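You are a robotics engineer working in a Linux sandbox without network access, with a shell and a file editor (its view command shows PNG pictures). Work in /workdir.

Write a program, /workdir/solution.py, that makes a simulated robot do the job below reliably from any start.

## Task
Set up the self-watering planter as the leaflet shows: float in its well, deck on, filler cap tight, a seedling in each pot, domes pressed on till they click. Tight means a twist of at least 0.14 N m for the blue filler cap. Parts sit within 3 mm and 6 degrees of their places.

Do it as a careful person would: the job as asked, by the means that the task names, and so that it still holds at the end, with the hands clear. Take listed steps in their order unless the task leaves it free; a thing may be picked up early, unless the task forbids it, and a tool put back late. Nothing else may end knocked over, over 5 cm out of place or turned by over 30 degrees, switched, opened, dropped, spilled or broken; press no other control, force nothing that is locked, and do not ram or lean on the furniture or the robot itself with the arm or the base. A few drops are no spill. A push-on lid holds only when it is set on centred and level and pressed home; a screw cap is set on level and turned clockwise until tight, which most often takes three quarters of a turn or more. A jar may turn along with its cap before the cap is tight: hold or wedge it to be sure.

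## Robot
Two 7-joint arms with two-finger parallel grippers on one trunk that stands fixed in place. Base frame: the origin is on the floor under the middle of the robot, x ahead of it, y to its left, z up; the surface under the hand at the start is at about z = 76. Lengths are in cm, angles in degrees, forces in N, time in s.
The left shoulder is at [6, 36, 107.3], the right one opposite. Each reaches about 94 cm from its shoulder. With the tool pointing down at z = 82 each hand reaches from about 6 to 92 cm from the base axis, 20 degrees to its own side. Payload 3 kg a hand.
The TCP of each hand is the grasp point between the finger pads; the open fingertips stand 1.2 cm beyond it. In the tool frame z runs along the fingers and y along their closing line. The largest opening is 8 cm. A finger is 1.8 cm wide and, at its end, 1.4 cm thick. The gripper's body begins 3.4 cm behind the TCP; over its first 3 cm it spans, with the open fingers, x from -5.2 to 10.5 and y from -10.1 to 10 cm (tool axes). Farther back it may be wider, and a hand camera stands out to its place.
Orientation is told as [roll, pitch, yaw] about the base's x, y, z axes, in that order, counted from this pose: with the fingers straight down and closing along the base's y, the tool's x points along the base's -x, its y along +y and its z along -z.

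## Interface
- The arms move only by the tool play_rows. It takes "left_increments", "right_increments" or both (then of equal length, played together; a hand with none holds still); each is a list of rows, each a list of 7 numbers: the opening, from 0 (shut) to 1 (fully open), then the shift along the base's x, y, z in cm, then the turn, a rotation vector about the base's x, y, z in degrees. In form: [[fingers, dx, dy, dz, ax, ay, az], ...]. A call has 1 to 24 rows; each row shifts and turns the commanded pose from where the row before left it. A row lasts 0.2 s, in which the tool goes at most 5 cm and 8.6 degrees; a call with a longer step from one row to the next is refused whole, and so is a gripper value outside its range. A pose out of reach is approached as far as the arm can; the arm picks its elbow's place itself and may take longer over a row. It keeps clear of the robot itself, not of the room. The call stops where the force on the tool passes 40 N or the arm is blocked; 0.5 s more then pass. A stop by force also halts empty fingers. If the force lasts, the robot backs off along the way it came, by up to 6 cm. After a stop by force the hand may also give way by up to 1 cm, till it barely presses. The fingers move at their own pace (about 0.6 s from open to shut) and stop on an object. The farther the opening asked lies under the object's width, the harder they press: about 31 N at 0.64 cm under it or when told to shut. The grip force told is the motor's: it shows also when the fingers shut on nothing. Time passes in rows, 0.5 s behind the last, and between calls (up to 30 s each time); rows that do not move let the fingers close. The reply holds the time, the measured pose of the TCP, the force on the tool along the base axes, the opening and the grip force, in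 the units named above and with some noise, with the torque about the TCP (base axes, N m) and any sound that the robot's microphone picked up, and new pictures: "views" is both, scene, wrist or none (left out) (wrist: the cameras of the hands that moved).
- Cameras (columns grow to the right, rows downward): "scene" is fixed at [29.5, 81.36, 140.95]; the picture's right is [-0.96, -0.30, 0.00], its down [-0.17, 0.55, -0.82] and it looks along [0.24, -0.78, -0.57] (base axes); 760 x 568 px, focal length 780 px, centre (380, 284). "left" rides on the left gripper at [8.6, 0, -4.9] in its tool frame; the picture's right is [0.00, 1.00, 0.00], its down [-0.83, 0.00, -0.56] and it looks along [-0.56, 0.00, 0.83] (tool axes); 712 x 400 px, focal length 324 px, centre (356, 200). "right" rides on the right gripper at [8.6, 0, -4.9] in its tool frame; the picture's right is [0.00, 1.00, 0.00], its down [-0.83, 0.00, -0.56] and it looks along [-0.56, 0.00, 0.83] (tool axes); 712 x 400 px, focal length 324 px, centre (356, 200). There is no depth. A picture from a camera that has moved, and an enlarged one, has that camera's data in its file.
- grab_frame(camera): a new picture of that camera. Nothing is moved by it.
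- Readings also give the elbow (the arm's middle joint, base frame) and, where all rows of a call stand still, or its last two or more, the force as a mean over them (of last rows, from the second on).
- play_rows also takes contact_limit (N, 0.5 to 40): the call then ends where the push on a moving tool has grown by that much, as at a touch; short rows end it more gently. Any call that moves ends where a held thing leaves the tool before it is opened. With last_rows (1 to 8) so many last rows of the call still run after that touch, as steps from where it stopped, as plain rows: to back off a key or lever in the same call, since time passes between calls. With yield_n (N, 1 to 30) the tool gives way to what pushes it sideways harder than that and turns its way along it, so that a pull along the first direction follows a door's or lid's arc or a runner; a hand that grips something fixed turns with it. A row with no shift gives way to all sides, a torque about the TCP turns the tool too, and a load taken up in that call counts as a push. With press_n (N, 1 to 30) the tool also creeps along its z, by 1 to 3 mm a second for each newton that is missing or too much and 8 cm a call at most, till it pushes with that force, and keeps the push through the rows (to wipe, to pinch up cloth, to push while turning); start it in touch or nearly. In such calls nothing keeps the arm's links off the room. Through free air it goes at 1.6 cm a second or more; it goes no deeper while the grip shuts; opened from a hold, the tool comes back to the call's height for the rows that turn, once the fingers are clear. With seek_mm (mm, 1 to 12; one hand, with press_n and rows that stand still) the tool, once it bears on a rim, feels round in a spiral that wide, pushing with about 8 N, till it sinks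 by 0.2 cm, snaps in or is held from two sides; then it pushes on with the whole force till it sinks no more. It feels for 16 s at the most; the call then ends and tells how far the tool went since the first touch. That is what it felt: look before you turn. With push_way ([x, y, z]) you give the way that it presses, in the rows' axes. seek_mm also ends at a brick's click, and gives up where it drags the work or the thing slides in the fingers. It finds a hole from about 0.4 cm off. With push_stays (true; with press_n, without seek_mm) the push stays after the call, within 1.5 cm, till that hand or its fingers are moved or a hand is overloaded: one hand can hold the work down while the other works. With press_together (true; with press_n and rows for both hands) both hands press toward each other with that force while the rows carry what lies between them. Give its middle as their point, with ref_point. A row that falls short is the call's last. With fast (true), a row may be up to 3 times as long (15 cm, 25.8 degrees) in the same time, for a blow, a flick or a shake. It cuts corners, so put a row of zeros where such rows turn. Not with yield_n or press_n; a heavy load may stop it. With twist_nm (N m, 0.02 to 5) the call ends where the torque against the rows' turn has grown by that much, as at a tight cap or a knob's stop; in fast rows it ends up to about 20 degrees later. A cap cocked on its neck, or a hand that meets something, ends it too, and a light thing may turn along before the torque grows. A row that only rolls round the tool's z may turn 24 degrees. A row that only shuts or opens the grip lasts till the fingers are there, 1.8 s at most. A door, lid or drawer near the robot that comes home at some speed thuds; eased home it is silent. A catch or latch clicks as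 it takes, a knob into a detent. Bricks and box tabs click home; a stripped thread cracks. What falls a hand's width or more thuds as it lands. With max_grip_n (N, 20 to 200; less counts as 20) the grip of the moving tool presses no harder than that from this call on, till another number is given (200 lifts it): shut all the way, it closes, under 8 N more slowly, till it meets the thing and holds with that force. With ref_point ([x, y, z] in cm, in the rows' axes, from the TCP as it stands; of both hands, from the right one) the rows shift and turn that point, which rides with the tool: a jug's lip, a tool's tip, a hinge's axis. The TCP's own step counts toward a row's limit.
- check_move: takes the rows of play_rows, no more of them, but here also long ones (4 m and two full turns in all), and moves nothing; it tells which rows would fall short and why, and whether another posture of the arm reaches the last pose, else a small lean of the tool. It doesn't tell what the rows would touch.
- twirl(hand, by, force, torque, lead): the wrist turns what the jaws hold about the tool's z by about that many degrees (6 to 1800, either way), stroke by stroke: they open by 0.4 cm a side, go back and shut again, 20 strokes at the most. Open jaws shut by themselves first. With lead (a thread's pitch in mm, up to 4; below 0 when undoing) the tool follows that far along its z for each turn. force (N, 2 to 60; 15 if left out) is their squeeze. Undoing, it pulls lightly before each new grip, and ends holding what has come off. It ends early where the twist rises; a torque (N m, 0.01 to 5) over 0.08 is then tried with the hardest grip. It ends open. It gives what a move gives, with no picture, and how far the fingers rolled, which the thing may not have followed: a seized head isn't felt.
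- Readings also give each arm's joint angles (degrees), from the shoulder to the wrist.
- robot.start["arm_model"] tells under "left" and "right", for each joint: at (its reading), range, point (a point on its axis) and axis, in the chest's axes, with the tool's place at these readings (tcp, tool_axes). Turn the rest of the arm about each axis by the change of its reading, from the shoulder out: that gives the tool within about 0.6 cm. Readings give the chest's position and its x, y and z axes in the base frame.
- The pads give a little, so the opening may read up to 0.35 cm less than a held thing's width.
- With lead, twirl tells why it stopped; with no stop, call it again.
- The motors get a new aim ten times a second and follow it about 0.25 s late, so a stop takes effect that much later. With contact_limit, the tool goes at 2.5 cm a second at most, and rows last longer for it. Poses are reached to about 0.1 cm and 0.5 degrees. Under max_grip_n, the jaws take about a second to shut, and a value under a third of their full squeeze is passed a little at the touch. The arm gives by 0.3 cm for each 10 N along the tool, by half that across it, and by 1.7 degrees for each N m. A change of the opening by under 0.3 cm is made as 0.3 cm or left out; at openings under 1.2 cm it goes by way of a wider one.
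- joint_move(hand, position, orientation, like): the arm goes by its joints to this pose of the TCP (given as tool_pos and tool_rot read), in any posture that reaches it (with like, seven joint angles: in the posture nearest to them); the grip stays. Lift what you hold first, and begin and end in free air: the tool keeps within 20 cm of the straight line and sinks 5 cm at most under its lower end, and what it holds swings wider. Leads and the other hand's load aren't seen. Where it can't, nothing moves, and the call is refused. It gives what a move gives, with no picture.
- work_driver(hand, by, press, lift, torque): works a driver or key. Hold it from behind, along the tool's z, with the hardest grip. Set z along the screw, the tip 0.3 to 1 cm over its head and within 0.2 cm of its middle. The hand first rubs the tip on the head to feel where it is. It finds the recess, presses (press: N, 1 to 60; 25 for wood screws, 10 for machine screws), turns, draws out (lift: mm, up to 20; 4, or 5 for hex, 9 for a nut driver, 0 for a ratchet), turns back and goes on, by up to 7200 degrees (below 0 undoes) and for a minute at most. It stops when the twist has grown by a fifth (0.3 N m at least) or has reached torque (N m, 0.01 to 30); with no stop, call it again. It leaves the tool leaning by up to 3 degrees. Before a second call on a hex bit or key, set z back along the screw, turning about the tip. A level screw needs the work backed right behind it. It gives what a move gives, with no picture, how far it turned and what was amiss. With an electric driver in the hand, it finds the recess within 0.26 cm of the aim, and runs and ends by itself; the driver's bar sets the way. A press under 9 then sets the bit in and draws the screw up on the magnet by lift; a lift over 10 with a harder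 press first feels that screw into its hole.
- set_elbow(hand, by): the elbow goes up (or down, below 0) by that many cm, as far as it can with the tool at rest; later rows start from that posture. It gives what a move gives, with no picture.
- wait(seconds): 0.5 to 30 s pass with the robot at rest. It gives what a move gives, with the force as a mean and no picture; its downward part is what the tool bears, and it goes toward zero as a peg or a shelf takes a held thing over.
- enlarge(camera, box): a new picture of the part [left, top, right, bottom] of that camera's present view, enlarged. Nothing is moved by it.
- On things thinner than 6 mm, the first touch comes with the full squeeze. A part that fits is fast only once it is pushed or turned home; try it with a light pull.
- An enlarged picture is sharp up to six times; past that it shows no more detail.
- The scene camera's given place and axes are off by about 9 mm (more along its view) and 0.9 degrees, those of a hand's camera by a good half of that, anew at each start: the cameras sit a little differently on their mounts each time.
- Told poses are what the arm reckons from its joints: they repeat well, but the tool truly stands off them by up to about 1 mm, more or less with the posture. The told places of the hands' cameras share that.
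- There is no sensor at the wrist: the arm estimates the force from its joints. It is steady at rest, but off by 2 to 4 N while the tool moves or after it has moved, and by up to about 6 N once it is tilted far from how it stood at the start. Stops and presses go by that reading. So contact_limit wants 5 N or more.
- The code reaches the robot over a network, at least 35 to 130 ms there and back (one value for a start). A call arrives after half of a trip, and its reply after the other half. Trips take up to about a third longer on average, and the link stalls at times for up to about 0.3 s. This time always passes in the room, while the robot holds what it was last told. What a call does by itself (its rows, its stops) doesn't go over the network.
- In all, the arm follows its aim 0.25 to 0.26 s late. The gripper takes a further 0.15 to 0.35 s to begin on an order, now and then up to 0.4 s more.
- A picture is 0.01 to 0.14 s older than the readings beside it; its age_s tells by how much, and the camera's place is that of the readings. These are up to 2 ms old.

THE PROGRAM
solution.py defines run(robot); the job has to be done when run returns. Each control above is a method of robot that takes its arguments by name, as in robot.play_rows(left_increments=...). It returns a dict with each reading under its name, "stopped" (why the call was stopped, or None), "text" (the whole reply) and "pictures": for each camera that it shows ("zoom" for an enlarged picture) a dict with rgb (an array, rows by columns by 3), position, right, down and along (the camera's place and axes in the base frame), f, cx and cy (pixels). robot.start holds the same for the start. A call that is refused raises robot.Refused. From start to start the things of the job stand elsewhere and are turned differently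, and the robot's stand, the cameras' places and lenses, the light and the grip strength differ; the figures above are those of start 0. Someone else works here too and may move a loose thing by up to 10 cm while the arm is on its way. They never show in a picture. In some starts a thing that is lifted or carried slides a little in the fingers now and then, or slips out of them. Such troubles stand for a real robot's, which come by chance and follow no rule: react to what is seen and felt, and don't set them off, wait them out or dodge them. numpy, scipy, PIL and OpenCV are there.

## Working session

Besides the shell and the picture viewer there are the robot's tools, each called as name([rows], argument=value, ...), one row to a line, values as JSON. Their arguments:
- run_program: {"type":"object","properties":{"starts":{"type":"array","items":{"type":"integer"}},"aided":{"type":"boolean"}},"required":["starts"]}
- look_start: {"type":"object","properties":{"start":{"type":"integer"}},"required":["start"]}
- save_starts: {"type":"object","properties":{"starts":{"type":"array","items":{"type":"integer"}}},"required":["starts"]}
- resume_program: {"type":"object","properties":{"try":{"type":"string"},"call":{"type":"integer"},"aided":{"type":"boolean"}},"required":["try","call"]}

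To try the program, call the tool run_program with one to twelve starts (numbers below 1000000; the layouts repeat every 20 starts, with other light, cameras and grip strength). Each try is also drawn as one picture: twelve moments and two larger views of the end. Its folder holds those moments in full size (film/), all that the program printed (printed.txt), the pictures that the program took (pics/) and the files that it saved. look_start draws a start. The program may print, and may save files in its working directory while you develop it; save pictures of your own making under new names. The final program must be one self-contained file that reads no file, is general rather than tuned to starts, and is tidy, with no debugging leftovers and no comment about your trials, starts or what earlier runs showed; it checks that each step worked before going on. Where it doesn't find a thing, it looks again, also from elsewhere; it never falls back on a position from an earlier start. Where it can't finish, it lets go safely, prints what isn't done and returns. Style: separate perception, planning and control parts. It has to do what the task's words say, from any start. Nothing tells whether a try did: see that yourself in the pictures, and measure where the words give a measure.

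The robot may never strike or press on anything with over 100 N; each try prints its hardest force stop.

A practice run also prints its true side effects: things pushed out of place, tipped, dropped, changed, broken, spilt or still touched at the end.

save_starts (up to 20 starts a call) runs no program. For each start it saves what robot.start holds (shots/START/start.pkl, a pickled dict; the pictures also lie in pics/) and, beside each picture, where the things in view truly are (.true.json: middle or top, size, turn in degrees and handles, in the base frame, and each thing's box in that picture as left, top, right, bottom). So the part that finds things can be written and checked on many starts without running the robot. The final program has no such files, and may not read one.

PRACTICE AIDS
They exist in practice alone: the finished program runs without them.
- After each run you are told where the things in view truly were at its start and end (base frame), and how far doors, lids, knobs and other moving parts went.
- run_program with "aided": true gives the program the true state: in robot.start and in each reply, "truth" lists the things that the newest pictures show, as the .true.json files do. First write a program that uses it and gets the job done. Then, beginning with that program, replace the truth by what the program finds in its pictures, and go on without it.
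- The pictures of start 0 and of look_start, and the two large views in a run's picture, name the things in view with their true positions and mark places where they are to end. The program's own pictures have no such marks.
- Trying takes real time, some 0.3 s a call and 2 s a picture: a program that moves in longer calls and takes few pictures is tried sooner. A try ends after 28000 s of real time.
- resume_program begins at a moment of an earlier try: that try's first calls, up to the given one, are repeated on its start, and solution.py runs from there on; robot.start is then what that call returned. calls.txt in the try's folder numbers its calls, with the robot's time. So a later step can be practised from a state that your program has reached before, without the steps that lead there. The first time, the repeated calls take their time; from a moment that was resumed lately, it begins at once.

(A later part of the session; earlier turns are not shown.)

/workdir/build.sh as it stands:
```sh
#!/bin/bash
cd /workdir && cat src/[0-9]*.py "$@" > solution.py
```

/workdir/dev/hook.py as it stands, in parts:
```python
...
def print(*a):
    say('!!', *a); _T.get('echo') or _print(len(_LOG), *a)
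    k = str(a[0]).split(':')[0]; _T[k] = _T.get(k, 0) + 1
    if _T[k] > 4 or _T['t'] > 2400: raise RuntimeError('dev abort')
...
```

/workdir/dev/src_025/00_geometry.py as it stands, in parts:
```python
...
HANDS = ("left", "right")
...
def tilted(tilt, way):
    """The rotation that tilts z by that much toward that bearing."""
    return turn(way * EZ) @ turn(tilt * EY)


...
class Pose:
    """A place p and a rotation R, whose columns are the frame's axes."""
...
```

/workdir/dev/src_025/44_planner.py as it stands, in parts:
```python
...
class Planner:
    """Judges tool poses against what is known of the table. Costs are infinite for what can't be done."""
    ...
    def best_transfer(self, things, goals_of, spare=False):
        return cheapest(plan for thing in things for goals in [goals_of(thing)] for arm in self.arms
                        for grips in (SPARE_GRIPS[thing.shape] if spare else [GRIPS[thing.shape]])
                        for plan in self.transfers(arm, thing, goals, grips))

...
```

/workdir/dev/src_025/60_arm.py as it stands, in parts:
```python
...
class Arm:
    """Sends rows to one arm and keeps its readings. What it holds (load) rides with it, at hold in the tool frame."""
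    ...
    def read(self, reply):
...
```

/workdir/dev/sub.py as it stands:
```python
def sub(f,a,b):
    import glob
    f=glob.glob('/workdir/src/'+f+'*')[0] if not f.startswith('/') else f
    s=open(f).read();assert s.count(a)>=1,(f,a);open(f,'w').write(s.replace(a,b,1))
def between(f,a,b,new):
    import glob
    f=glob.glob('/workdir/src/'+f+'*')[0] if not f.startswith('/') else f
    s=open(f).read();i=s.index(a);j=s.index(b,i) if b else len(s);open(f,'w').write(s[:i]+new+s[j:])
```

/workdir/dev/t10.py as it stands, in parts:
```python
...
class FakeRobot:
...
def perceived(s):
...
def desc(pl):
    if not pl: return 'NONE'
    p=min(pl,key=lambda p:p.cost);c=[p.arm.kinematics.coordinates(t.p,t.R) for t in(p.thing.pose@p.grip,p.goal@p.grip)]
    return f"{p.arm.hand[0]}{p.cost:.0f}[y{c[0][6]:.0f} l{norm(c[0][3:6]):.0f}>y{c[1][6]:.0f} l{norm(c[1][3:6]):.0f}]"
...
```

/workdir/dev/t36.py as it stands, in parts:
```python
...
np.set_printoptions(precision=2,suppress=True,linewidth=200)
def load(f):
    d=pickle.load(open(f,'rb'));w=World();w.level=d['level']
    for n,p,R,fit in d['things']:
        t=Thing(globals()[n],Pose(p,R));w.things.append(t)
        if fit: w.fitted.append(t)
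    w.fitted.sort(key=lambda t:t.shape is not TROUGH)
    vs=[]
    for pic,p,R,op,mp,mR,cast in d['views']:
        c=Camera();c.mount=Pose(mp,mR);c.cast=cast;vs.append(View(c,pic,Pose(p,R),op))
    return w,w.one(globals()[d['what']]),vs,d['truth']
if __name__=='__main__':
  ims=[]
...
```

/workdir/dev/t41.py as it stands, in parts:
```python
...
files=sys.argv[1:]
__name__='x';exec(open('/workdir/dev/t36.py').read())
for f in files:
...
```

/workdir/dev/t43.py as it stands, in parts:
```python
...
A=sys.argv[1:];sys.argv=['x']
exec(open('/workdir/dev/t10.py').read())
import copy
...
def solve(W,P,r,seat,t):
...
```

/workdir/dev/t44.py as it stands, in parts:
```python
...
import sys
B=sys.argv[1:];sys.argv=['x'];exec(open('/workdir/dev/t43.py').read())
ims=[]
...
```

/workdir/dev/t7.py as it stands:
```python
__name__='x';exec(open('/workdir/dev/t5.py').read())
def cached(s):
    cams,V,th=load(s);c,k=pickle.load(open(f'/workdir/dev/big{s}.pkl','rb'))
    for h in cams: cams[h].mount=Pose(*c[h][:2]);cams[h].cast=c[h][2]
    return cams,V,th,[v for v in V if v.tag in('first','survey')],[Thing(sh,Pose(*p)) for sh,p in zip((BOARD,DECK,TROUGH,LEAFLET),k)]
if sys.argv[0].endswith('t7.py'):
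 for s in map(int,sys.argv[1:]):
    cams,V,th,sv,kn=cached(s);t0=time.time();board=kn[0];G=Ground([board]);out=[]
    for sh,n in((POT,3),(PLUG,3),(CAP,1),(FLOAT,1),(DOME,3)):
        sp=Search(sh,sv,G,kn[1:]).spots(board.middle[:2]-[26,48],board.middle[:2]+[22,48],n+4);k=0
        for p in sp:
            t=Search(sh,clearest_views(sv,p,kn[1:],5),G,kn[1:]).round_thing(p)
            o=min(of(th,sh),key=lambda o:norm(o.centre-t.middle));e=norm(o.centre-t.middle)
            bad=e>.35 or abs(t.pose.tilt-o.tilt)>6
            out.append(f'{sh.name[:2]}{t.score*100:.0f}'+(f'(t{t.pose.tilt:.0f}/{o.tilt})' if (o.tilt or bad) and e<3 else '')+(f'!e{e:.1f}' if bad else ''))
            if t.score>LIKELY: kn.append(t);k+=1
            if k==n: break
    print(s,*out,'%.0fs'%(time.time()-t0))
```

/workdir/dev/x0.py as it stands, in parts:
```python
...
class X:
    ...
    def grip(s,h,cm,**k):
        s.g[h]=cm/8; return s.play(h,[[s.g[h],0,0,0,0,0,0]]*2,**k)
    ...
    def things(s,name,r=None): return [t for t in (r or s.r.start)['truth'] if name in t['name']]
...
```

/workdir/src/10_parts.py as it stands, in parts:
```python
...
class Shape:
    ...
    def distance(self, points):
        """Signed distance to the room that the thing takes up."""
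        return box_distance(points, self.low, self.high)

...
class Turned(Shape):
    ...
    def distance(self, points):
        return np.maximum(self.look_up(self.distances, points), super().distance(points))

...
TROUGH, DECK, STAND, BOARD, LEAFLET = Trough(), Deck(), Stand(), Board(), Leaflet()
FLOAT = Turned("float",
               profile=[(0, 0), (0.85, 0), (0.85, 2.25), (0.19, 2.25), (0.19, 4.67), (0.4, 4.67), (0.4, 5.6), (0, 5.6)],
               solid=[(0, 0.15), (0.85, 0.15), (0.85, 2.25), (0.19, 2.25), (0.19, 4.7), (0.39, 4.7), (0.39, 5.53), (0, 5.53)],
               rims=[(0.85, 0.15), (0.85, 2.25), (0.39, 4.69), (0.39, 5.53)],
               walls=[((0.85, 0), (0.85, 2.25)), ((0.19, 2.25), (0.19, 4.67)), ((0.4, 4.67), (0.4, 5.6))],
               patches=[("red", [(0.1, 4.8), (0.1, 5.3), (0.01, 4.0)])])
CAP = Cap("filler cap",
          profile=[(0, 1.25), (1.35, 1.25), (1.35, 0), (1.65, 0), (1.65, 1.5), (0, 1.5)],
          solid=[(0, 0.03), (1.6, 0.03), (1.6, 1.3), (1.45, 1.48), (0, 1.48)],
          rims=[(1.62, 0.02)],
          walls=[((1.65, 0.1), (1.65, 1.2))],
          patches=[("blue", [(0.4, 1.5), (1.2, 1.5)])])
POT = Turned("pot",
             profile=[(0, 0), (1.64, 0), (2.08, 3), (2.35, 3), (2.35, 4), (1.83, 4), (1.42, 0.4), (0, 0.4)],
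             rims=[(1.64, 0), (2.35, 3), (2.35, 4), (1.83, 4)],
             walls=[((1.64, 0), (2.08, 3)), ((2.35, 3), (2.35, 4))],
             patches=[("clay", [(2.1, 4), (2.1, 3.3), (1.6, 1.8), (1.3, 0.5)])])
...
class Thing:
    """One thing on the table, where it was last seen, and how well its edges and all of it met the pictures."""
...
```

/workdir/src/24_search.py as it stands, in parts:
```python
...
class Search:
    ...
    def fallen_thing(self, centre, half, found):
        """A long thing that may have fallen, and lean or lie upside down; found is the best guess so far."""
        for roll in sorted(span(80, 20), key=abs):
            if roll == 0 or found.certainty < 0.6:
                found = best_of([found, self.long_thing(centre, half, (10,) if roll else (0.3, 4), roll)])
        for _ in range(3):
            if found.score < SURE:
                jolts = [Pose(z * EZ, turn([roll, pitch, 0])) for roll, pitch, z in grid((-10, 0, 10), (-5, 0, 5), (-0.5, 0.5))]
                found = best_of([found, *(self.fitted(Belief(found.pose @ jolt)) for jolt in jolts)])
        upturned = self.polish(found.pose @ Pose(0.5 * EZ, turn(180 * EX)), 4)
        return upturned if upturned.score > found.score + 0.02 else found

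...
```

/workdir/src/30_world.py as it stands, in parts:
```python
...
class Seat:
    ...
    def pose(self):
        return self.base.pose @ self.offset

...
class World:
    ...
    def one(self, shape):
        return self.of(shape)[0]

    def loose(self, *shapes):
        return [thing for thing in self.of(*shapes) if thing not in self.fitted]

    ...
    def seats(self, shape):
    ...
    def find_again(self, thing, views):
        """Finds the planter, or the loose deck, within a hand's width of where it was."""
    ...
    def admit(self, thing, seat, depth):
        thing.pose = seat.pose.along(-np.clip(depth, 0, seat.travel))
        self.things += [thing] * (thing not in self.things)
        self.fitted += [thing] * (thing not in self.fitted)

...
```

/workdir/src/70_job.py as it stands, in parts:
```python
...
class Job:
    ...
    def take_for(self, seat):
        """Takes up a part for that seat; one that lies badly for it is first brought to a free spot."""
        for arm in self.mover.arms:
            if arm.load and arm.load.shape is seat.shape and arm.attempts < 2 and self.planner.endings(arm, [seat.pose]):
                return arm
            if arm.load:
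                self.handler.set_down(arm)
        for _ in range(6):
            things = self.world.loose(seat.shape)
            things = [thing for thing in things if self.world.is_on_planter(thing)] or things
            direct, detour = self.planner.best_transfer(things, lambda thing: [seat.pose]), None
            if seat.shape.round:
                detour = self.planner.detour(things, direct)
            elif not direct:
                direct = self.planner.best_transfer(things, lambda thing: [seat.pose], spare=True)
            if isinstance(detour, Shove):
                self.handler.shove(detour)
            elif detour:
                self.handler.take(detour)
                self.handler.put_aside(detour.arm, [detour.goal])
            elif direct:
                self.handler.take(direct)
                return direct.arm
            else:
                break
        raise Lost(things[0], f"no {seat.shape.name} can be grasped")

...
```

View /workdir/v/a.png

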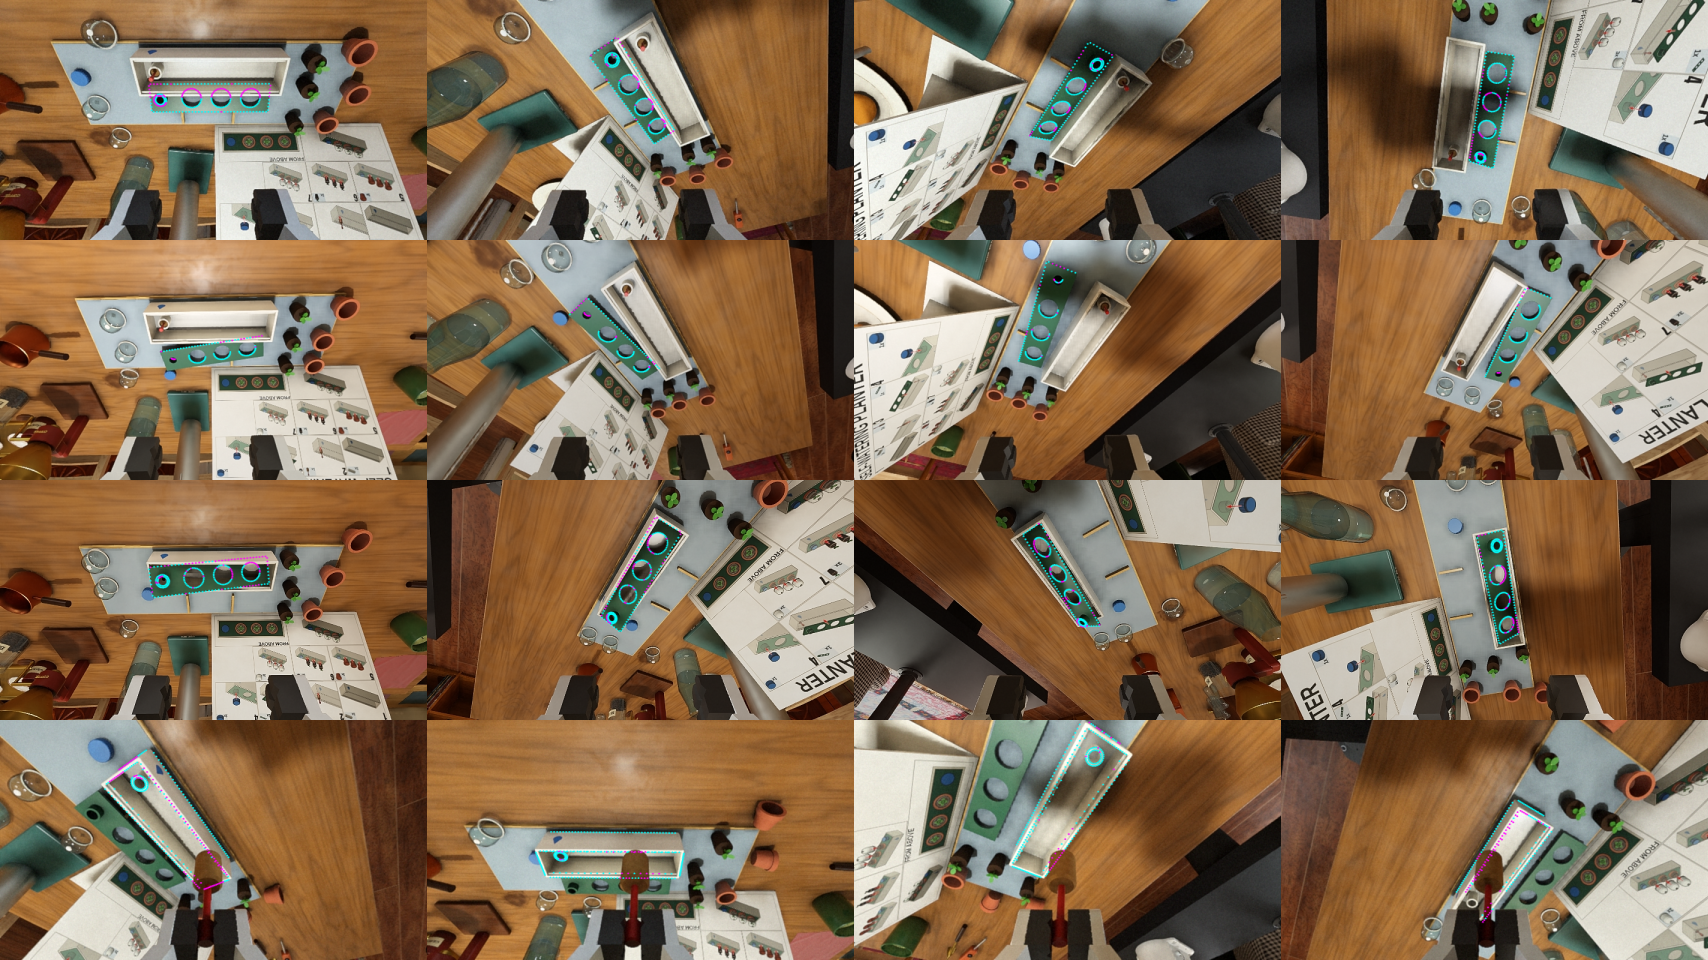

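```bash
cd /workdir && python - <<'E'
exec(open('/workdir/dev/sub.py').read())
sub('24','upturned.score > found.score + 0.02','upturned.score > found.score + 0.09')
E
cat > dev/t50.py <<'E'
import sys
sys.argv=['x'];__name__='x'
exec(open('/workdir/dev/t10.py').read())
_s=open('/workdir/dev/t36.py').read();exec(_s[_s.index('def load'):_s.index('if __name__')])
for f,s in(('025_start1_159',1),('025_start8_162',8),('025_start3_160',3)):
    w,t,vs,truth=load(f'/workdir/dev/fa_{f}.pkl');w.find_again(t,vs)
    P=Planner(w,[Arm(FakeRobot(s),h) for h in HANDS]);seat=w.seats(DECK)[0]
    print(f,[desc([p]) +str(p.grip.p) if p else None for p in (P.best_transfer([t],lambda _:[seat.pose],sp) for sp in(0,1))])
exec(open('/workdir/dev/t43.py').read())
for way in range(0,360,30):
    W=perceived(5);r=FakeRobot(5);P=Planner(W,[Arm(r,h) for h in HANDS]);tr=W.one(TROUGH);W.fitted=[tr];W.level=tr.pose.p[2]
    W.things.append(Thing(STAND,W.one(DECK).pose))
    for sh,i in((FLOAT,0),(DECK,0),(CAP,0),(POT,0),(POT,1)): W.admit(W.loose(sh)[0],W.seats(sh)[i],.6)
    t=W.loose(POT)[0];R=tilted(79,way);t.pose=Pose(np.array([68.1,5.5,79.1])-R@POT.middle,R)
    print(way,'gap %.1f %.1f'%(W.one(STAND).distance(t.skin).min(),tr.distance(t.skin).min()),solve(W,P,r,W.seats(POT)[2],t),flush=True)
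E
python dev/t50.py
```

```text
025_start1_159 [None, 'r7[y0 l3>y-0 l20][0.8  0.1  0.93]']
025_start8_162 ['r10[y3 l33>y-0 l0][ 0.8  -0.    1.33]', 'l7[y1 l16>y0 l20][0.8  0.1  0.53]']
025_start3_160 [None, None]
0 gap -0.3 0.8 (True, ['79>16 c20', '0>0 c3'])
30 gap -0.0 0.6 (True, ['79>16 w4.7 c25', '0>0 c3'])
60 gap -0.0 0.7 (True, ['shove [2. 6. 0.] c67', '79>16 w4.7 c38', '0>0 c3'])
90 gap -0.1 0.8 (True, ['79>79 w4.0 c9', '79>0 c7', '0>0 c4'])
120 gap -0.3 0.1 (True, ['79>79 w4.0 c16', '79>0 c7', '0>0 c4'])
150 gap -0.3 0.2 (True, ['79>79 w3.8 c21', '79>16 c9', '0>0 c3'])
180 gap -0.2 0.7 (True, ['79>16 w4.7 c19', '0>0 c3'])
210 gap -0.0 0.2 (False, [])
240 gap -0.0 0.1 (True, ['79>79 w4.0 c14', '79>0 c7', '0>0 c4'])
270 gap -0.2 0.8 (True, ['79>79 w4.0 c8', '79>0 c7', '0>0 c3'])
300 gap -0.3 0.7 (False, [])
330 gap -0.1 0.6 (True, ['79>16 c29', '0>0 c3'])
```

```bash
cd /workdir && python - <<'E'
exec(open('/workdir/dev/sub.py').read())
sub('70','            elif not direct:\n','            elif not direct or things[0].pose.tilt > 3:\n')
E
./build.sh dev/hook.py && python -m pyflakes solution.py 2>&1 | head; python -c "import ast;ast.parse(open('/workdir/solution.py').read())"; cat dev/brief.sh
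```

```text
python3.13: No module named pyflakes
#!/bin/bash
# brief trace: troubles, stops, plans
for r in "$@"; do echo "#### $r"; grep -E '!!|take |leant|REFUSED|Traceback|stopped in row|unwound|found again|parts |False|twirl|heard|fell|short' /workdir/runs/$r/trace.txt | grep -v "changed by as much" | sed -e "s/'push_way': \[[^]]*\]//" -e "s/{'hand': '[a-z]*', 'by': 360, 'force': 25, 'torque': 0.25, 'lead': 3}//" | cut -c1-${W:-170}; done
```

run_program(starts=[41,42,44,51,52,56,57,58], aided=true)

```text
start 41: the program ran to its end; ended at 1051 s after 632 calls; force stops 0; side effects: none; picture: runs/026_start41/film.png
truly, at the start (base frame, cm): white planter trough middle [51.3, -10.0, 80.0], turned -90.0 degrees; cork float middle [72.0, -14.1, 78.8], turned 16.0 degrees; green planter deck middle [62.3, -10.0, 79.3], turned -90.0 degrees; small clay pot middle [47.6, 16.7, 79.1], turned -144.0 degrees; basil seedling plug middle [49.3, 9.0, 80.4], turned -90.0 degrees; small clay pot middle [56.0, 19.7, 79.1], turned -81.0 degrees; basil seedling plug middle [54.7, 9.3, 80.4], turned 149.0 degrees; small clay pot middle [63.7, 16.2, 79.1], turned -90.0 degrees; basil seedling plug middle [63.7, 9.0, 80.4], turned -90.0 degrees; clear dome middle [44.8, -29.5, 79.0], turned -100.0 degrees; clear dome middle [70.2, -33.4, 78.3], turned -105.0 degrees; clear dome middle [60.2, -35.4, 79.4], turned -23.0 degrees; blue filler cap middle [53.4, -36.4, 77.8], turned 23.0 degrees; planter leaflet middle [76.4, 10.6, 89.3], turned -90.0 degrees; coffee pot middle [57.0, -51.3, 80.5], turned 90.0 degrees; soda stand head middle [83.0, -18.0, 114.5], slid to 0.0 (shut 0.0, open 15.0)
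truly, at the end (base frame, cm): white planter trough middle [51.4, -10.3, 80.0], turned -90.0 degrees; green planter deck middle [51.3, -10.4, 83.4], turned -90.0 degrees; small clay pot middle [51.4, -1.7, 81.9], turned -128.0 degrees; basil seedling plug middle [51.4, -8.0, 83.6], turned -95.0 degrees; small clay pot middle [51.3, -8.0, 81.9], turned -67.0 degrees; basil seedling plug middle [51.3, -14.3, 83.6], turned -134.0 degrees; small clay pot middle [51.3, -14.3, 81.9], turned -135.0 degrees; basil seedling plug middle [51.3, -1.8, 83.6], turned -90.0 degrees; clear dome middle [51.4, -1.7, 86.3], turned -101.0 degrees; clear dome middle [51.3, -14.3, 86.3], turned -74.0 degrees; clear dome middle [51.3, -8.0, 86.3], turned 8.0 degrees; blue filler cap middle [51.4, -20.8, 84.1], turned 26.0 degrees; lighter trigger middle [51.6, 55.5, 78.8], slid to -0.0 (shut 0.0, open 0.3); candle lighter middle [51.3, 54.1, 77.2], turned -100.0 degrees; coffee pot middle [57.0, -51.3, 80.5], turned 90.0 degrees; candle snuffer middle [57.7, 51.3, 78.2], turned -92.0 degrees
truly, parts that move: soda stand head slides from 0 (shut) to 150 (open) mm: 0 at the start, 0 to 0 on the way, 0 at the end; lighter trigger slides from 0 (shut) to 3 (open) mm: -0 at the start, -0 to -0 on the way, -0 at the end; soda siphon stand gas button slides from 0 (shut) to 6 (open) mm: -0 at the start, -0 to -0 on the way, -0 at the end; coffee mill crank turns from 0 (shut) to 360 (open) degrees: 0 at the start, 0 to 0 on the way, 0 at the end
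339 To put seedling 2 in: the seedling slipped out of the fingers.
388 To put seedling 2 in: the seedling does not sit as it should.
444 To put seedling 3 in: the seedling slipped out of the fingers.
484 To put seedling 3 in: the right arm did not get where it should: it fell short.
632 The planter is set up.
calls 632 pictures 141 sim 1051 real 1488 cpu 90

start 42: the program ran to its end; ended at 895 s after 552 calls; force stops 0; side effects: none; picture: runs/026_start42/film.png
truly, at the start (base frame, cm): white planter trough middle [66.3, 0.0, 80.0], turned -90.0 degrees; cork float middle [72.1, -26.2, 79.9], turned 17.0 degrees; green planter deck middle [77.3, 0.0, 79.3], turned -90.0 degrees; small clay pot middle [58.3, 29.3, 78.0], turned -90.0 degrees; basil seedling plug middle [63.3, 21.3, 80.4], turned -100.0 degrees; small clay pot middle [69.0, 32.7, 78.0], turned -34.0 degrees; basil seedling plug middle [71.8, 17.7, 80.4], turned 101.0 degrees; small clay pot middle [78.7, 26.2, 79.1], turned -90.0 degrees; basil seedling plug middle [78.7, 19.0, 80.4], turned -90.0 degrees; clear dome middle [61.9, -24.2, 79.4], turned 2.0 degrees; clear dome middle [84.2, -19.2, 78.3], turned -140.0 degrees; clear dome middle [87.2, -7.7, 78.3], turned 97.0 degrees; blue filler cap middle [69.1, -17.0, 77.8], turned 162.0 degrees; potting work board middle [71.5, 0.0, 77.1], turned -90.0 degrees; coffee pot middle [72.0, -41.3, 80.5], turned 90.0 degrees; planter leaflet middle [91.4, 20.6, 89.3], turned -90.0 degrees
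truly, at the end (base frame, cm): white planter trough middle [66.4, 0.0, 80.0], turned -90.0 degrees; green planter deck middle [66.3, 0.0, 83.4], turned -90.0 degrees; small clay pot middle [66.3, -3.9, 81.9], turned 42.0 degrees; basil seedling plug middle [66.3, 2.3, 83.6], turned -85.0 degrees; small clay pot middle [66.3, 2.3, 81.9], turned 171.0 degrees; basil seedling plug middle [66.3, 8.9, 83.6], turned 100.0 degrees; small clay pot middle [66.3, 8.9, 81.9], turned -89.0 degrees; basil seedling plug middle [66.1, -3.8, 83.6], turned -90.0 degrees; clear dome middle [66.3, 8.9, 86.3], turned 29.0 degrees; clear dome middle [66.3, 2.3, 86.3], turned -110.0 degrees; clear dome middle [66.3, -3.9, 86.3], turned -153.0 degrees; blue filler cap middle [66.3, -10.4, 84.1], turned -109.0 degrees
truly, parts that move: lighter trigger slides from 0 (shut) to 3 (open) mm: -0 at the start, -0 to -0 on the way, -0 at the end; coffee mill crank turns from 0 (shut) to 360 (open) degrees: 0 at the start, 0 to 0 on the way, 0 at the end; soda stand head slides from 0 (shut) to 150 (open) mm: 0 at the start, 0 to 0 on the way, 0 at the end
365 To put seedling 1 in: the seedling does not sit as it should.
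426 To put seedling 3 in: the seedling does not sit as it should.
552 The planter is set up.
calls 552 pictures 130 sim 895 real 1272 cpu 72

start 44: the program ran to its end; ended at 1009 s after 611 calls; force stops 0; side effects: none; picture: runs/026_start44/film.png
truly, at the start (base frame, cm): white planter trough middle [52.4, 0.7, 80.0], turned 90.0 degrees; cork float middle [62.6, -29.9, 79.9], turned -48.0 degrees; green planter deck middle [67.3, 0.0, 79.3], turned -90.0 degrees; small clay pot middle [51.7, 33.7, 78.0], turned -156.0 degrees; basil seedling plug middle [45.7, 23.5, 77.6], turned 68.0 degrees; small clay pot middle [58.7, 34.3, 78.0], turned -4.0 degrees; basil seedling plug middle [63.3, 16.6, 80.4], turned 178.0 degrees; small clay pot middle [68.7, 26.2, 79.1], turned -90.0 degrees; basil seedling plug middle [61.5, 24.9, 80.4], turned -11.0 degrees; clear dome middle [49.6, -27.3, 79.0], turned 34.0 degrees; clear dome middle [76.0, -30.5, 78.3], turned -135.0 degrees; clear dome middle [75.8, -12.6, 78.3], turned 56.0 degrees; blue filler cap middle [72.1, -20.1, 77.6], turned 126.0 degrees; planter leaflet middle [81.4, 20.6, 89.3], turned -90.0 degrees; coffee pot middle [62.0, -41.3, 80.5], turned 90.0 degrees; soda stand head middle [88.0, -8.0, 114.5], slid to 0.0 (shut 0.0, open 15.0)
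truly, at the end (base frame, cm): white planter trough middle [55.4, 0.8, 80.0], turned 90.0 degrees; green planter deck middle [55.3, 0.8, 83.4], turned 90.0 degrees; small clay pot middle [55.3, -1.6, 81.9], turned 32.0 degrees; basil seedling plug middle [55.2, 4.8, 83.6], turned 150.0 degrees; small clay pot middle [55.3, 4.8, 81.9], turned 139.0 degrees; basil seedling plug middle [55.2, -8.0, 83.6], turned -180.0 degrees; small clay pot middle [55.3, -8.0, 81.9], turned -91.0 degrees; basil seedling plug middle [55.3, -1.5, 83.6], turned -11.0 degrees; clear dome middle [55.3, -8.0, 86.3], turned 33.0 degrees; clear dome middle [55.3, -1.6, 86.3], turned 119.0 degrees; clear dome middle [55.3, 4.8, 86.3], turned -79.0 degrees; blue filler cap middle [55.4, 11.2, 84.1], turned -74.0 degrees; coffee pot middle [62.0, -41.3, 80.5], turned 90.0 degrees; music box lid middle [61.8, -78.0, 84.0], turned to -0.0 degrees (shut 0.0, open 100.0)
truly, parts that move: soda stand head slides from 0 (shut) to 150 (open) mm: 0 at the start, 0 to 0 on the way, 0 at the end; music box lid turns from 0 (shut) to 100 (open) degrees: -0 at the start, -0 to -0 on the way, -0 at the end; coffee mill crank turns from 0 (shut) to 360 (open) degrees: 0 at the start, 0 to 0 on the way, 0 at the end; lighter trigger slides from 0 (shut) to 3 (open) mm: -0 at the start, -0 to -0 on the way, -0 at the end
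249 To put pot 1 in: the pot lies otherwise than planned for.
611 The planter is set up.
calls 611 pictures 137 sim 1009 real 1406 cpu 85

start 51: the program ran to its end; ended at 926 s after 567 calls; force stops 0; side effects: none; picture: runs/026_start51/film.png
truly, at the start (base frame, cm): white planter trough middle [61.3, -5.0, 80.0], turned -90.0 degrees; cork float middle [75.0, -24.3, 79.9], turned -109.0 degrees; green planter deck middle [72.3, -5.0, 79.3], turned -90.0 degrees; small clay pot middle [58.0, 23.2, 79.1], turned 127.0 degrees; basil seedling plug middle [51.3, 13.7, 77.6], turned -110.0 degrees; small clay pot middle [66.8, 23.8, 79.1], turned 65.0 degrees; basil seedling plug middle [63.2, 12.8, 80.4], turned 64.0 degrees; small clay pot middle [73.7, 21.2, 79.1], turned -90.0 degrees; basil seedling plug middle [73.7, 14.0, 80.4], turned -90.0 degrees; clear dome middle [57.7, -35.7, 79.0], turned -93.0 degrees; clear dome middle [64.9, -25.2, 79.4], turned 88.0 degrees; clear dome middle [80.9, -28.6, 78.3], turned -67.0 degrees; blue filler cap middle [82.0, -22.2, 76.7], turned -84.0 degrees; planter leaflet middle [86.4, 15.6, 89.3], turned -90.0 degrees; soda stand head middle [93.0, -13.0, 114.5], slid to 0.0 (shut 0.0, open 15.0); soda siphon stand gas button middle [93.0, -13.0, 117.0], slid to -0.0 (shut 0.0, open 0.6)
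truly, at the end (base frame, cm): white planter trough middle [61.4, -5.1, 80.0], turned -91.0 degrees; green planter deck middle [61.4, -5.1, 83.4], turned -91.0 degrees; small clay pot middle [61.5, 3.7, 81.9], turned 127.0 degrees; basil seedling plug middle [61.4, -9.2, 83.6], turned -60.0 degrees; small clay pot middle [61.5, -2.7, 81.9], turned 64.0 degrees; basil seedling plug middle [61.5, -2.7, 83.6], turned 63.0 degrees; small clay pot middle [61.3, -9.1, 81.9], turned -45.0 degrees; basil seedling plug middle [61.5, 3.7, 83.6], turned -90.0 degrees; clear dome middle [61.5, 3.7, 86.3], turned -95.0 degrees; clear dome middle [47.8, -19.9, 78.3], turned -168.0 degrees; clear dome middle [61.5, -2.7, 86.3], turned -8.0 degrees; blue filler cap middle [61.3, -15.5, 84.1], turned -59.0 degrees; potting work board middle [66.6, -5.0, 77.1], turned -90.0 degrees; coffee pot middle [67.0, -46.3, 80.5], turned 90.0 degrees
truly, parts that move: soda stand head slides from 0 (shut) to 150 (open) mm: 0 at the start, 0 to 0 on the way, 0 at the end; soda siphon stand gas button slides from 0 (shut) to 6 (open) mm: -0 at the start, -0 to -0 on the way, -0 at the end; lighter trigger slides from 0 (shut) to 3 (open) mm: -0 at the start, -0 to -0 on the way, -0 at the end; coffee mill crank turns from 0 (shut) to 360 (open) degrees: 0 at the start, 0 to 0 on the way, 0 at the end
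409 To press dome 1 on: the dome slipped out of the fingers.
495 To press dome 3 on: the dome is no longer as it was seen.
558 To press dome 3 on: the left arm finds no way.
561 To press dome 3 on: the left arm finds no way.
564 To press dome 3 on: the left arm finds no way.
567 To press dome 3 on: the left arm finds no way.
dev abort
calls 567 pictures 132 sim 916 real 1341 cpu 91

start 52: the program ran to its end; ended at 982 s after 599 calls; force stops 0; side effects: none; picture: runs/026_start52/film.png
truly, at the start (base frame, cm): white planter trough middle [63.1, 4.9, 80.0], turned -107.0 degrees; cork float middle [79.9, -27.0, 78.8], turned 103.0 degrees; green planter deck middle [77.3, 5.0, 79.3], turned -90.0 degrees; small clay pot middle [62.5, 32.5, 79.1], turned -124.0 degrees; basil seedling plug middle [64.3, 24.0, 80.4], turned -90.0 degrees; small clay pot middle [74.1, 38.9, 78.0], turned -18.0 degrees; basil seedling plug middle [71.5, 24.0, 80.4], turned -90.0 degrees; small clay pot middle [78.7, 31.2, 79.1], turned -90.0 degrees; basil seedling plug middle [76.9, 21.8, 80.4], turned -3.0 degrees; clear dome middle [61.8, -16.9, 79.4], turned -47.0 degrees; clear dome middle [87.7, -24.0, 78.3], turned 133.0 degrees; clear dome middle [84.9, -14.5, 78.3], turned -29.0 degrees; blue filler cap middle [70.6, -13.5, 77.8], turned 55.0 degrees; coffee pot middle [72.0, -36.3, 80.5], turned 90.0 degrees; planter leaflet middle [91.4, 25.6, 89.3], turned -90.0 degrees; potting work board middle [71.5, 5.0, 77.1], turned -90.0 degrees
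truly, at the end (base frame, cm): white planter trough middle [65.2, 4.9, 80.0], turned -92.0 degrees; green planter deck middle [65.1, 4.9, 83.4], turned -92.0 degrees; small clay pot middle [65.1, 7.3, 81.9], turned -174.0 degrees; basil seedling plug middle [65.0, 0.9, 83.6], turned -90.0 degrees; small clay pot middle [65.0, 0.8, 81.9], turned 115.0 degrees; basil seedling plug middle [65.1, 7.2, 83.6], turned -83.0 degrees; small clay pot middle [65.5, 13.7, 81.9], turned -90.0 degrees; basil seedling plug middle [65.6, 13.6, 83.6], turned -4.0 degrees; clear dome middle [65.5, 13.7, 86.3], turned -17.0 degrees; clear dome middle [65.0, 0.8, 86.3], turned -63.0 degrees; clear dome middle [65.1, 7.3, 86.3], turned 2.0 degrees; blue filler cap middle [64.8, -5.5, 84.1], turned 57.0 degrees
truly, parts that move: soda siphon stand gas button slides from 0 (shut) to 6 (open) mm: -0 at the start, -0 to -0 on the way, -0 at the end; soda stand head slides from 0 (shut) to 150 (open) mm: 0 at the start, 0 to 0 on the way, 0 at the end; coffee mill crank turns from 0 (shut) to 360 (open) degrees: 0 at the start, 0 to 0 on the way, 0 at the end; lighter trigger slides from 0 (shut) to 3 (open) mm: -0 at the start, -0 to -0 on the way, -0 at the end
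189 To screw the filler cap tight: the filler cap is no longer as it was seen.
268 To put pot 1 in: the pot slipped out of the fingers.
599 The planter is set up.
calls 599 pictures 141 sim 982 real 1410 cpu 75

start 56: the program ran to its end; ended at 1035 s after 648 calls; force stops 0; side effects: none; picture: runs/026_start56/film.png
truly, at the start (base frame, cm): white planter trough middle [60.8, 2.8, 79.9], turned -127.0 degrees; cork float middle [83.6, -27.0, 78.8], turned -9.0 degrees; green planter deck middle [77.3, 5.0, 79.3], turned -90.0 degrees; small clay pot middle [65.9, 37.9, 78.0], turned 4.0 degrees; basil seedling plug middle [56.4, 24.0, 77.6], turned -112.0 degrees; small clay pot middle [72.7, 27.8, 79.1], turned -86.0 degrees; basil seedling plug middle [69.6, 21.2, 80.4], turned 0.0 degrees; small clay pot middle [77.1, 38.7, 78.0], turned 1.0 degrees; basil seedling plug middle [78.7, 24.0, 80.4], turned -90.0 degrees; clear dome middle [54.7, -21.5, 78.3], turned 165.0 degrees; clear dome middle [78.1, -17.6, 79.4], turned -115.0 degrees; clear dome middle [86.5, -16.4, 78.3], turned 99.0 degrees; blue filler cap middle [67.0, -13.8, 77.8], turned -90.0 degrees; planter leaflet middle [91.4, 25.6, 89.3], turned -90.0 degrees; coffee pot middle [72.0, -36.3, 80.5], turned 90.0 degrees; potting work board middle [71.5, 5.0, 77.1], turned -90.0 degrees
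truly, at the end (base frame, cm): white planter trough middle [66.3, 3.7, 80.0], turned -93.0 degrees; green planter deck middle [66.3, 3.8, 83.4], turned -93.0 degrees; small clay pot middle [66.4, 6.1, 81.9], turned 95.0 degrees; basil seedling plug middle [66.2, -0.1, 83.6], turned 26.0 degrees; small clay pot middle [66.6, 12.6, 81.9], turned -86.0 degrees; basil seedling plug middle [66.3, 6.2, 83.6], turned 8.0 degrees; small clay pot middle [66.2, -0.1, 81.9], turned 60.0 degrees; basil seedling plug middle [66.6, 12.6, 83.6], turned -90.0 degrees; clear dome middle [66.2, -0.1, 86.3], turned 28.0 degrees; clear dome middle [66.6, 12.6, 86.3], turned -130.0 degrees; clear dome middle [66.4, 6.1, 86.3], turned 145.0 degrees; blue filler cap middle [65.8, -6.6, 84.1], turned -166.0 degrees
truly, parts that move: soda siphon stand gas button slides from 0 (shut) to 6 (open) mm: -0 at the start, -0 to -0 on the way, -0 at the end; soda stand head slides from 0 (shut) to 150 (open) mm: 0 at the start, 0 to 0 on the way, 0 at the end; coffee mill crank turns from 0 (shut) to 360 (open) degrees: 0 at the start, 0 to 0 on the way, 0 at the end
574 To press dome 3 on: the left arm finds no way.
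648 The planter is set up.
calls 648 pictures 144 sim 1035 real 1448 cpu 84

start 57: the program ran to its end; ended at 880 s after 526 calls; force stops 0; side effects: none; picture: runs/026_start57/film.png
truly, at the start (base frame, cm): white planter trough middle [51.3, 0.0, 80.0], turned -90.0 degrees; cork float middle [73.6, -2.7, 78.8], turned 111.0 degrees; green planter deck middle [62.3, 0.0, 79.3], turned -90.0 degrees; small clay pot middle [43.2, 30.7, 78.0], turned 70.0 degrees; basil seedling plug middle [50.5, 19.9, 80.4], turned -96.0 degrees; small clay pot middle [56.8, 28.4, 79.1], turned 33.0 degrees; basil seedling plug middle [56.5, 19.0, 80.4], turned -90.0 degrees; small clay pot middle [63.7, 26.2, 79.1], turned -90.0 degrees; basil seedling plug middle [63.7, 19.0, 80.4], turned -90.0 degrees; clear dome middle [49.3, -26.2, 79.4], turned -90.0 degrees; clear dome middle [66.4, -32.5, 78.3], turned -177.0 degrees; clear dome middle [68.5, -21.2, 78.9], turned -132.0 degrees; blue filler cap middle [59.3, -26.5, 77.8], turned 101.0 degrees; planter leaflet middle [76.4, 20.6, 89.3], turned -90.0 degrees; potting work board middle [56.5, 0.0, 77.1], turned -90.0 degrees; soda stand head middle [83.0, -8.0, 114.5], slid to 0.0 (shut 0.0, open 15.0)
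truly, at the end (base frame, cm): white planter trough middle [51.3, 0.0, 80.0], turned -90.0 degrees; green planter deck middle [51.3, -0.1, 83.4], turned -90.0 degrees; small clay pot middle [51.2, -4.2, 81.9], turned -120.0 degrees; basil seedling plug middle [51.1, 2.4, 83.6], turned -97.0 degrees; small clay pot middle [51.3, 8.7, 81.9], turned 93.0 degrees; basil seedling plug middle [51.2, 8.7, 83.6], turned -91.0 degrees; small clay pot middle [51.3, 2.4, 81.9], turned -119.0 degrees; basil seedling plug middle [51.1, -4.2, 83.6], turned -75.0 degrees; clear dome middle [51.3, 8.7, 86.3], turned -90.0 degrees; clear dome middle [51.3, 2.4, 86.3], turned 169.0 degrees; clear dome middle [51.2, -4.2, 86.3], turned -72.0 degrees; blue filler cap middle [51.2, -10.5, 84.1], turned 86.0 degrees; lighter trigger middle [51.6, 65.5, 78.8], slid to -0.0 (shut 0.0, open 0.3); coffee pot middle [57.0, -41.3, 80.5], turned 90.0 degrees; candle lighter middle [51.3, 64.1, 77.2], turned -100.0 degrees; candle snuffer middle [57.7, 61.3, 78.2], turned -92.0 degrees
truly, parts that move: soda stand head slides from 0 (shut) to 150 (open) mm: 0 at the start, 0 to 0 on the way, 0 at the end; lighter trigger slides from 0 (shut) to 3 (open) mm: -0 at the start, -0 to -0 on the way, -0 at the end; soda siphon stand gas button slides from 0 (shut) to 6 (open) mm: -0 at the start, -0 to -0 on the way, -0 at the end; coffee mill crank turns from 0 (shut) to 360 (open) degrees: 0 at the start, 0 to 0 on the way, 0 at the end
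266 To put pot 3 in: the right arm finds no way.
266 To put pot 3 in: the left arm finds no way.
269 To put pot 3 in: the right arm finds no way.
526 The planter is set up.
calls 526 pictures 119 sim 880 real 1335 cpu 76

start 58: the program ran to its end; ended at 826 s after 520 calls; force stops 0; side effects: none; picture: runs/026_start58/film.png
truly, at the start (base frame, cm): white planter trough middle [66.3, 0.0, 80.0], turned -90.0 degrees; cork float middle [83.2, -31.1, 78.8], turned 111.0 degrees; green planter deck middle [77.3, 0.0, 79.3], turned -90.0 degrees; small clay pot middle [63.8, 29.6, 79.1], turned -168.0 degrees; basil seedling plug middle [56.9, 21.9, 77.6], turned -89.0 degrees; small clay pot middle [72.8, 25.9, 79.1], turned -91.0 degrees; basil seedling plug middle [71.5, 19.0, 80.4], turned -90.0 degrees; small clay pot middle [78.7, 26.2, 79.1], turned -90.0 degrees; basil seedling plug middle [78.7, 19.0, 80.4], turned -90.0 degrees; clear dome middle [65.1, -21.0, 79.4], turned -5.0 degrees; clear dome middle [74.0, -19.7, 79.4], turned 94.0 degrees; clear dome middle [83.3, -23.9, 79.0], turned -148.0 degrees; blue filler cap middle [86.0, -17.8, 76.7], turned 176.0 degrees; coffee pot middle [72.0, -41.3, 80.5], turned 90.0 degrees
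truly, at the end (base frame, cm): white planter trough middle [66.4, 0.0, 80.0], turned -90.0 degrees; green planter deck middle [66.3, 0.1, 83.4], turned -90.0 degrees; small clay pot middle [66.3, 8.9, 81.9], turned -168.0 degrees; basil seedling plug middle [66.4, -3.9, 83.6], turned 135.0 degrees; small clay pot middle [66.2, 2.5, 81.9], turned -93.0 degrees; basil seedling plug middle [66.1, 8.9, 83.6], turned -89.0 degrees; small clay pot middle [66.4, -3.8, 81.9], turned -119.0 degrees; basil seedling plug middle [66.2, 2.6, 83.6], turned -95.0 degrees; clear dome middle [66.3, 8.9, 86.3], turned -37.0 degrees; clear dome middle [66.2, 2.5, 86.3], turned 62.0 degrees; clear dome middle [66.4, -3.8, 86.3], turned -80.0 degrees; blue filler cap middle [66.3, -10.3, 84.1], turned -148.0 degrees; lighter trigger middle [66.5, 65.6, 78.8], slid to -0.0 (shut 0.0, open 0.3)
truly, parts that move: lighter trigger slides from 0 (shut) to 3 (open) mm: -0 at the start, -0 to -0 on the way, -0 at the end; soda siphon stand gas button slides from 0 (shut) to 6 (open) mm: -0 at the start, -0 to -0 on the way, -0 at the end; soda stand head slides from 0 (shut) to 150 (open) mm: 0 at the start, 0 to 0 on the way, 0 at the end; coffee mill crank turns from 0 (shut) to 360 (open) degrees: 0 at the start, 0 to 0 on the way, 0 at the end
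520 The planter is set up.
calls 520 pictures 119 sim 826 real 1302 cpu 69
```

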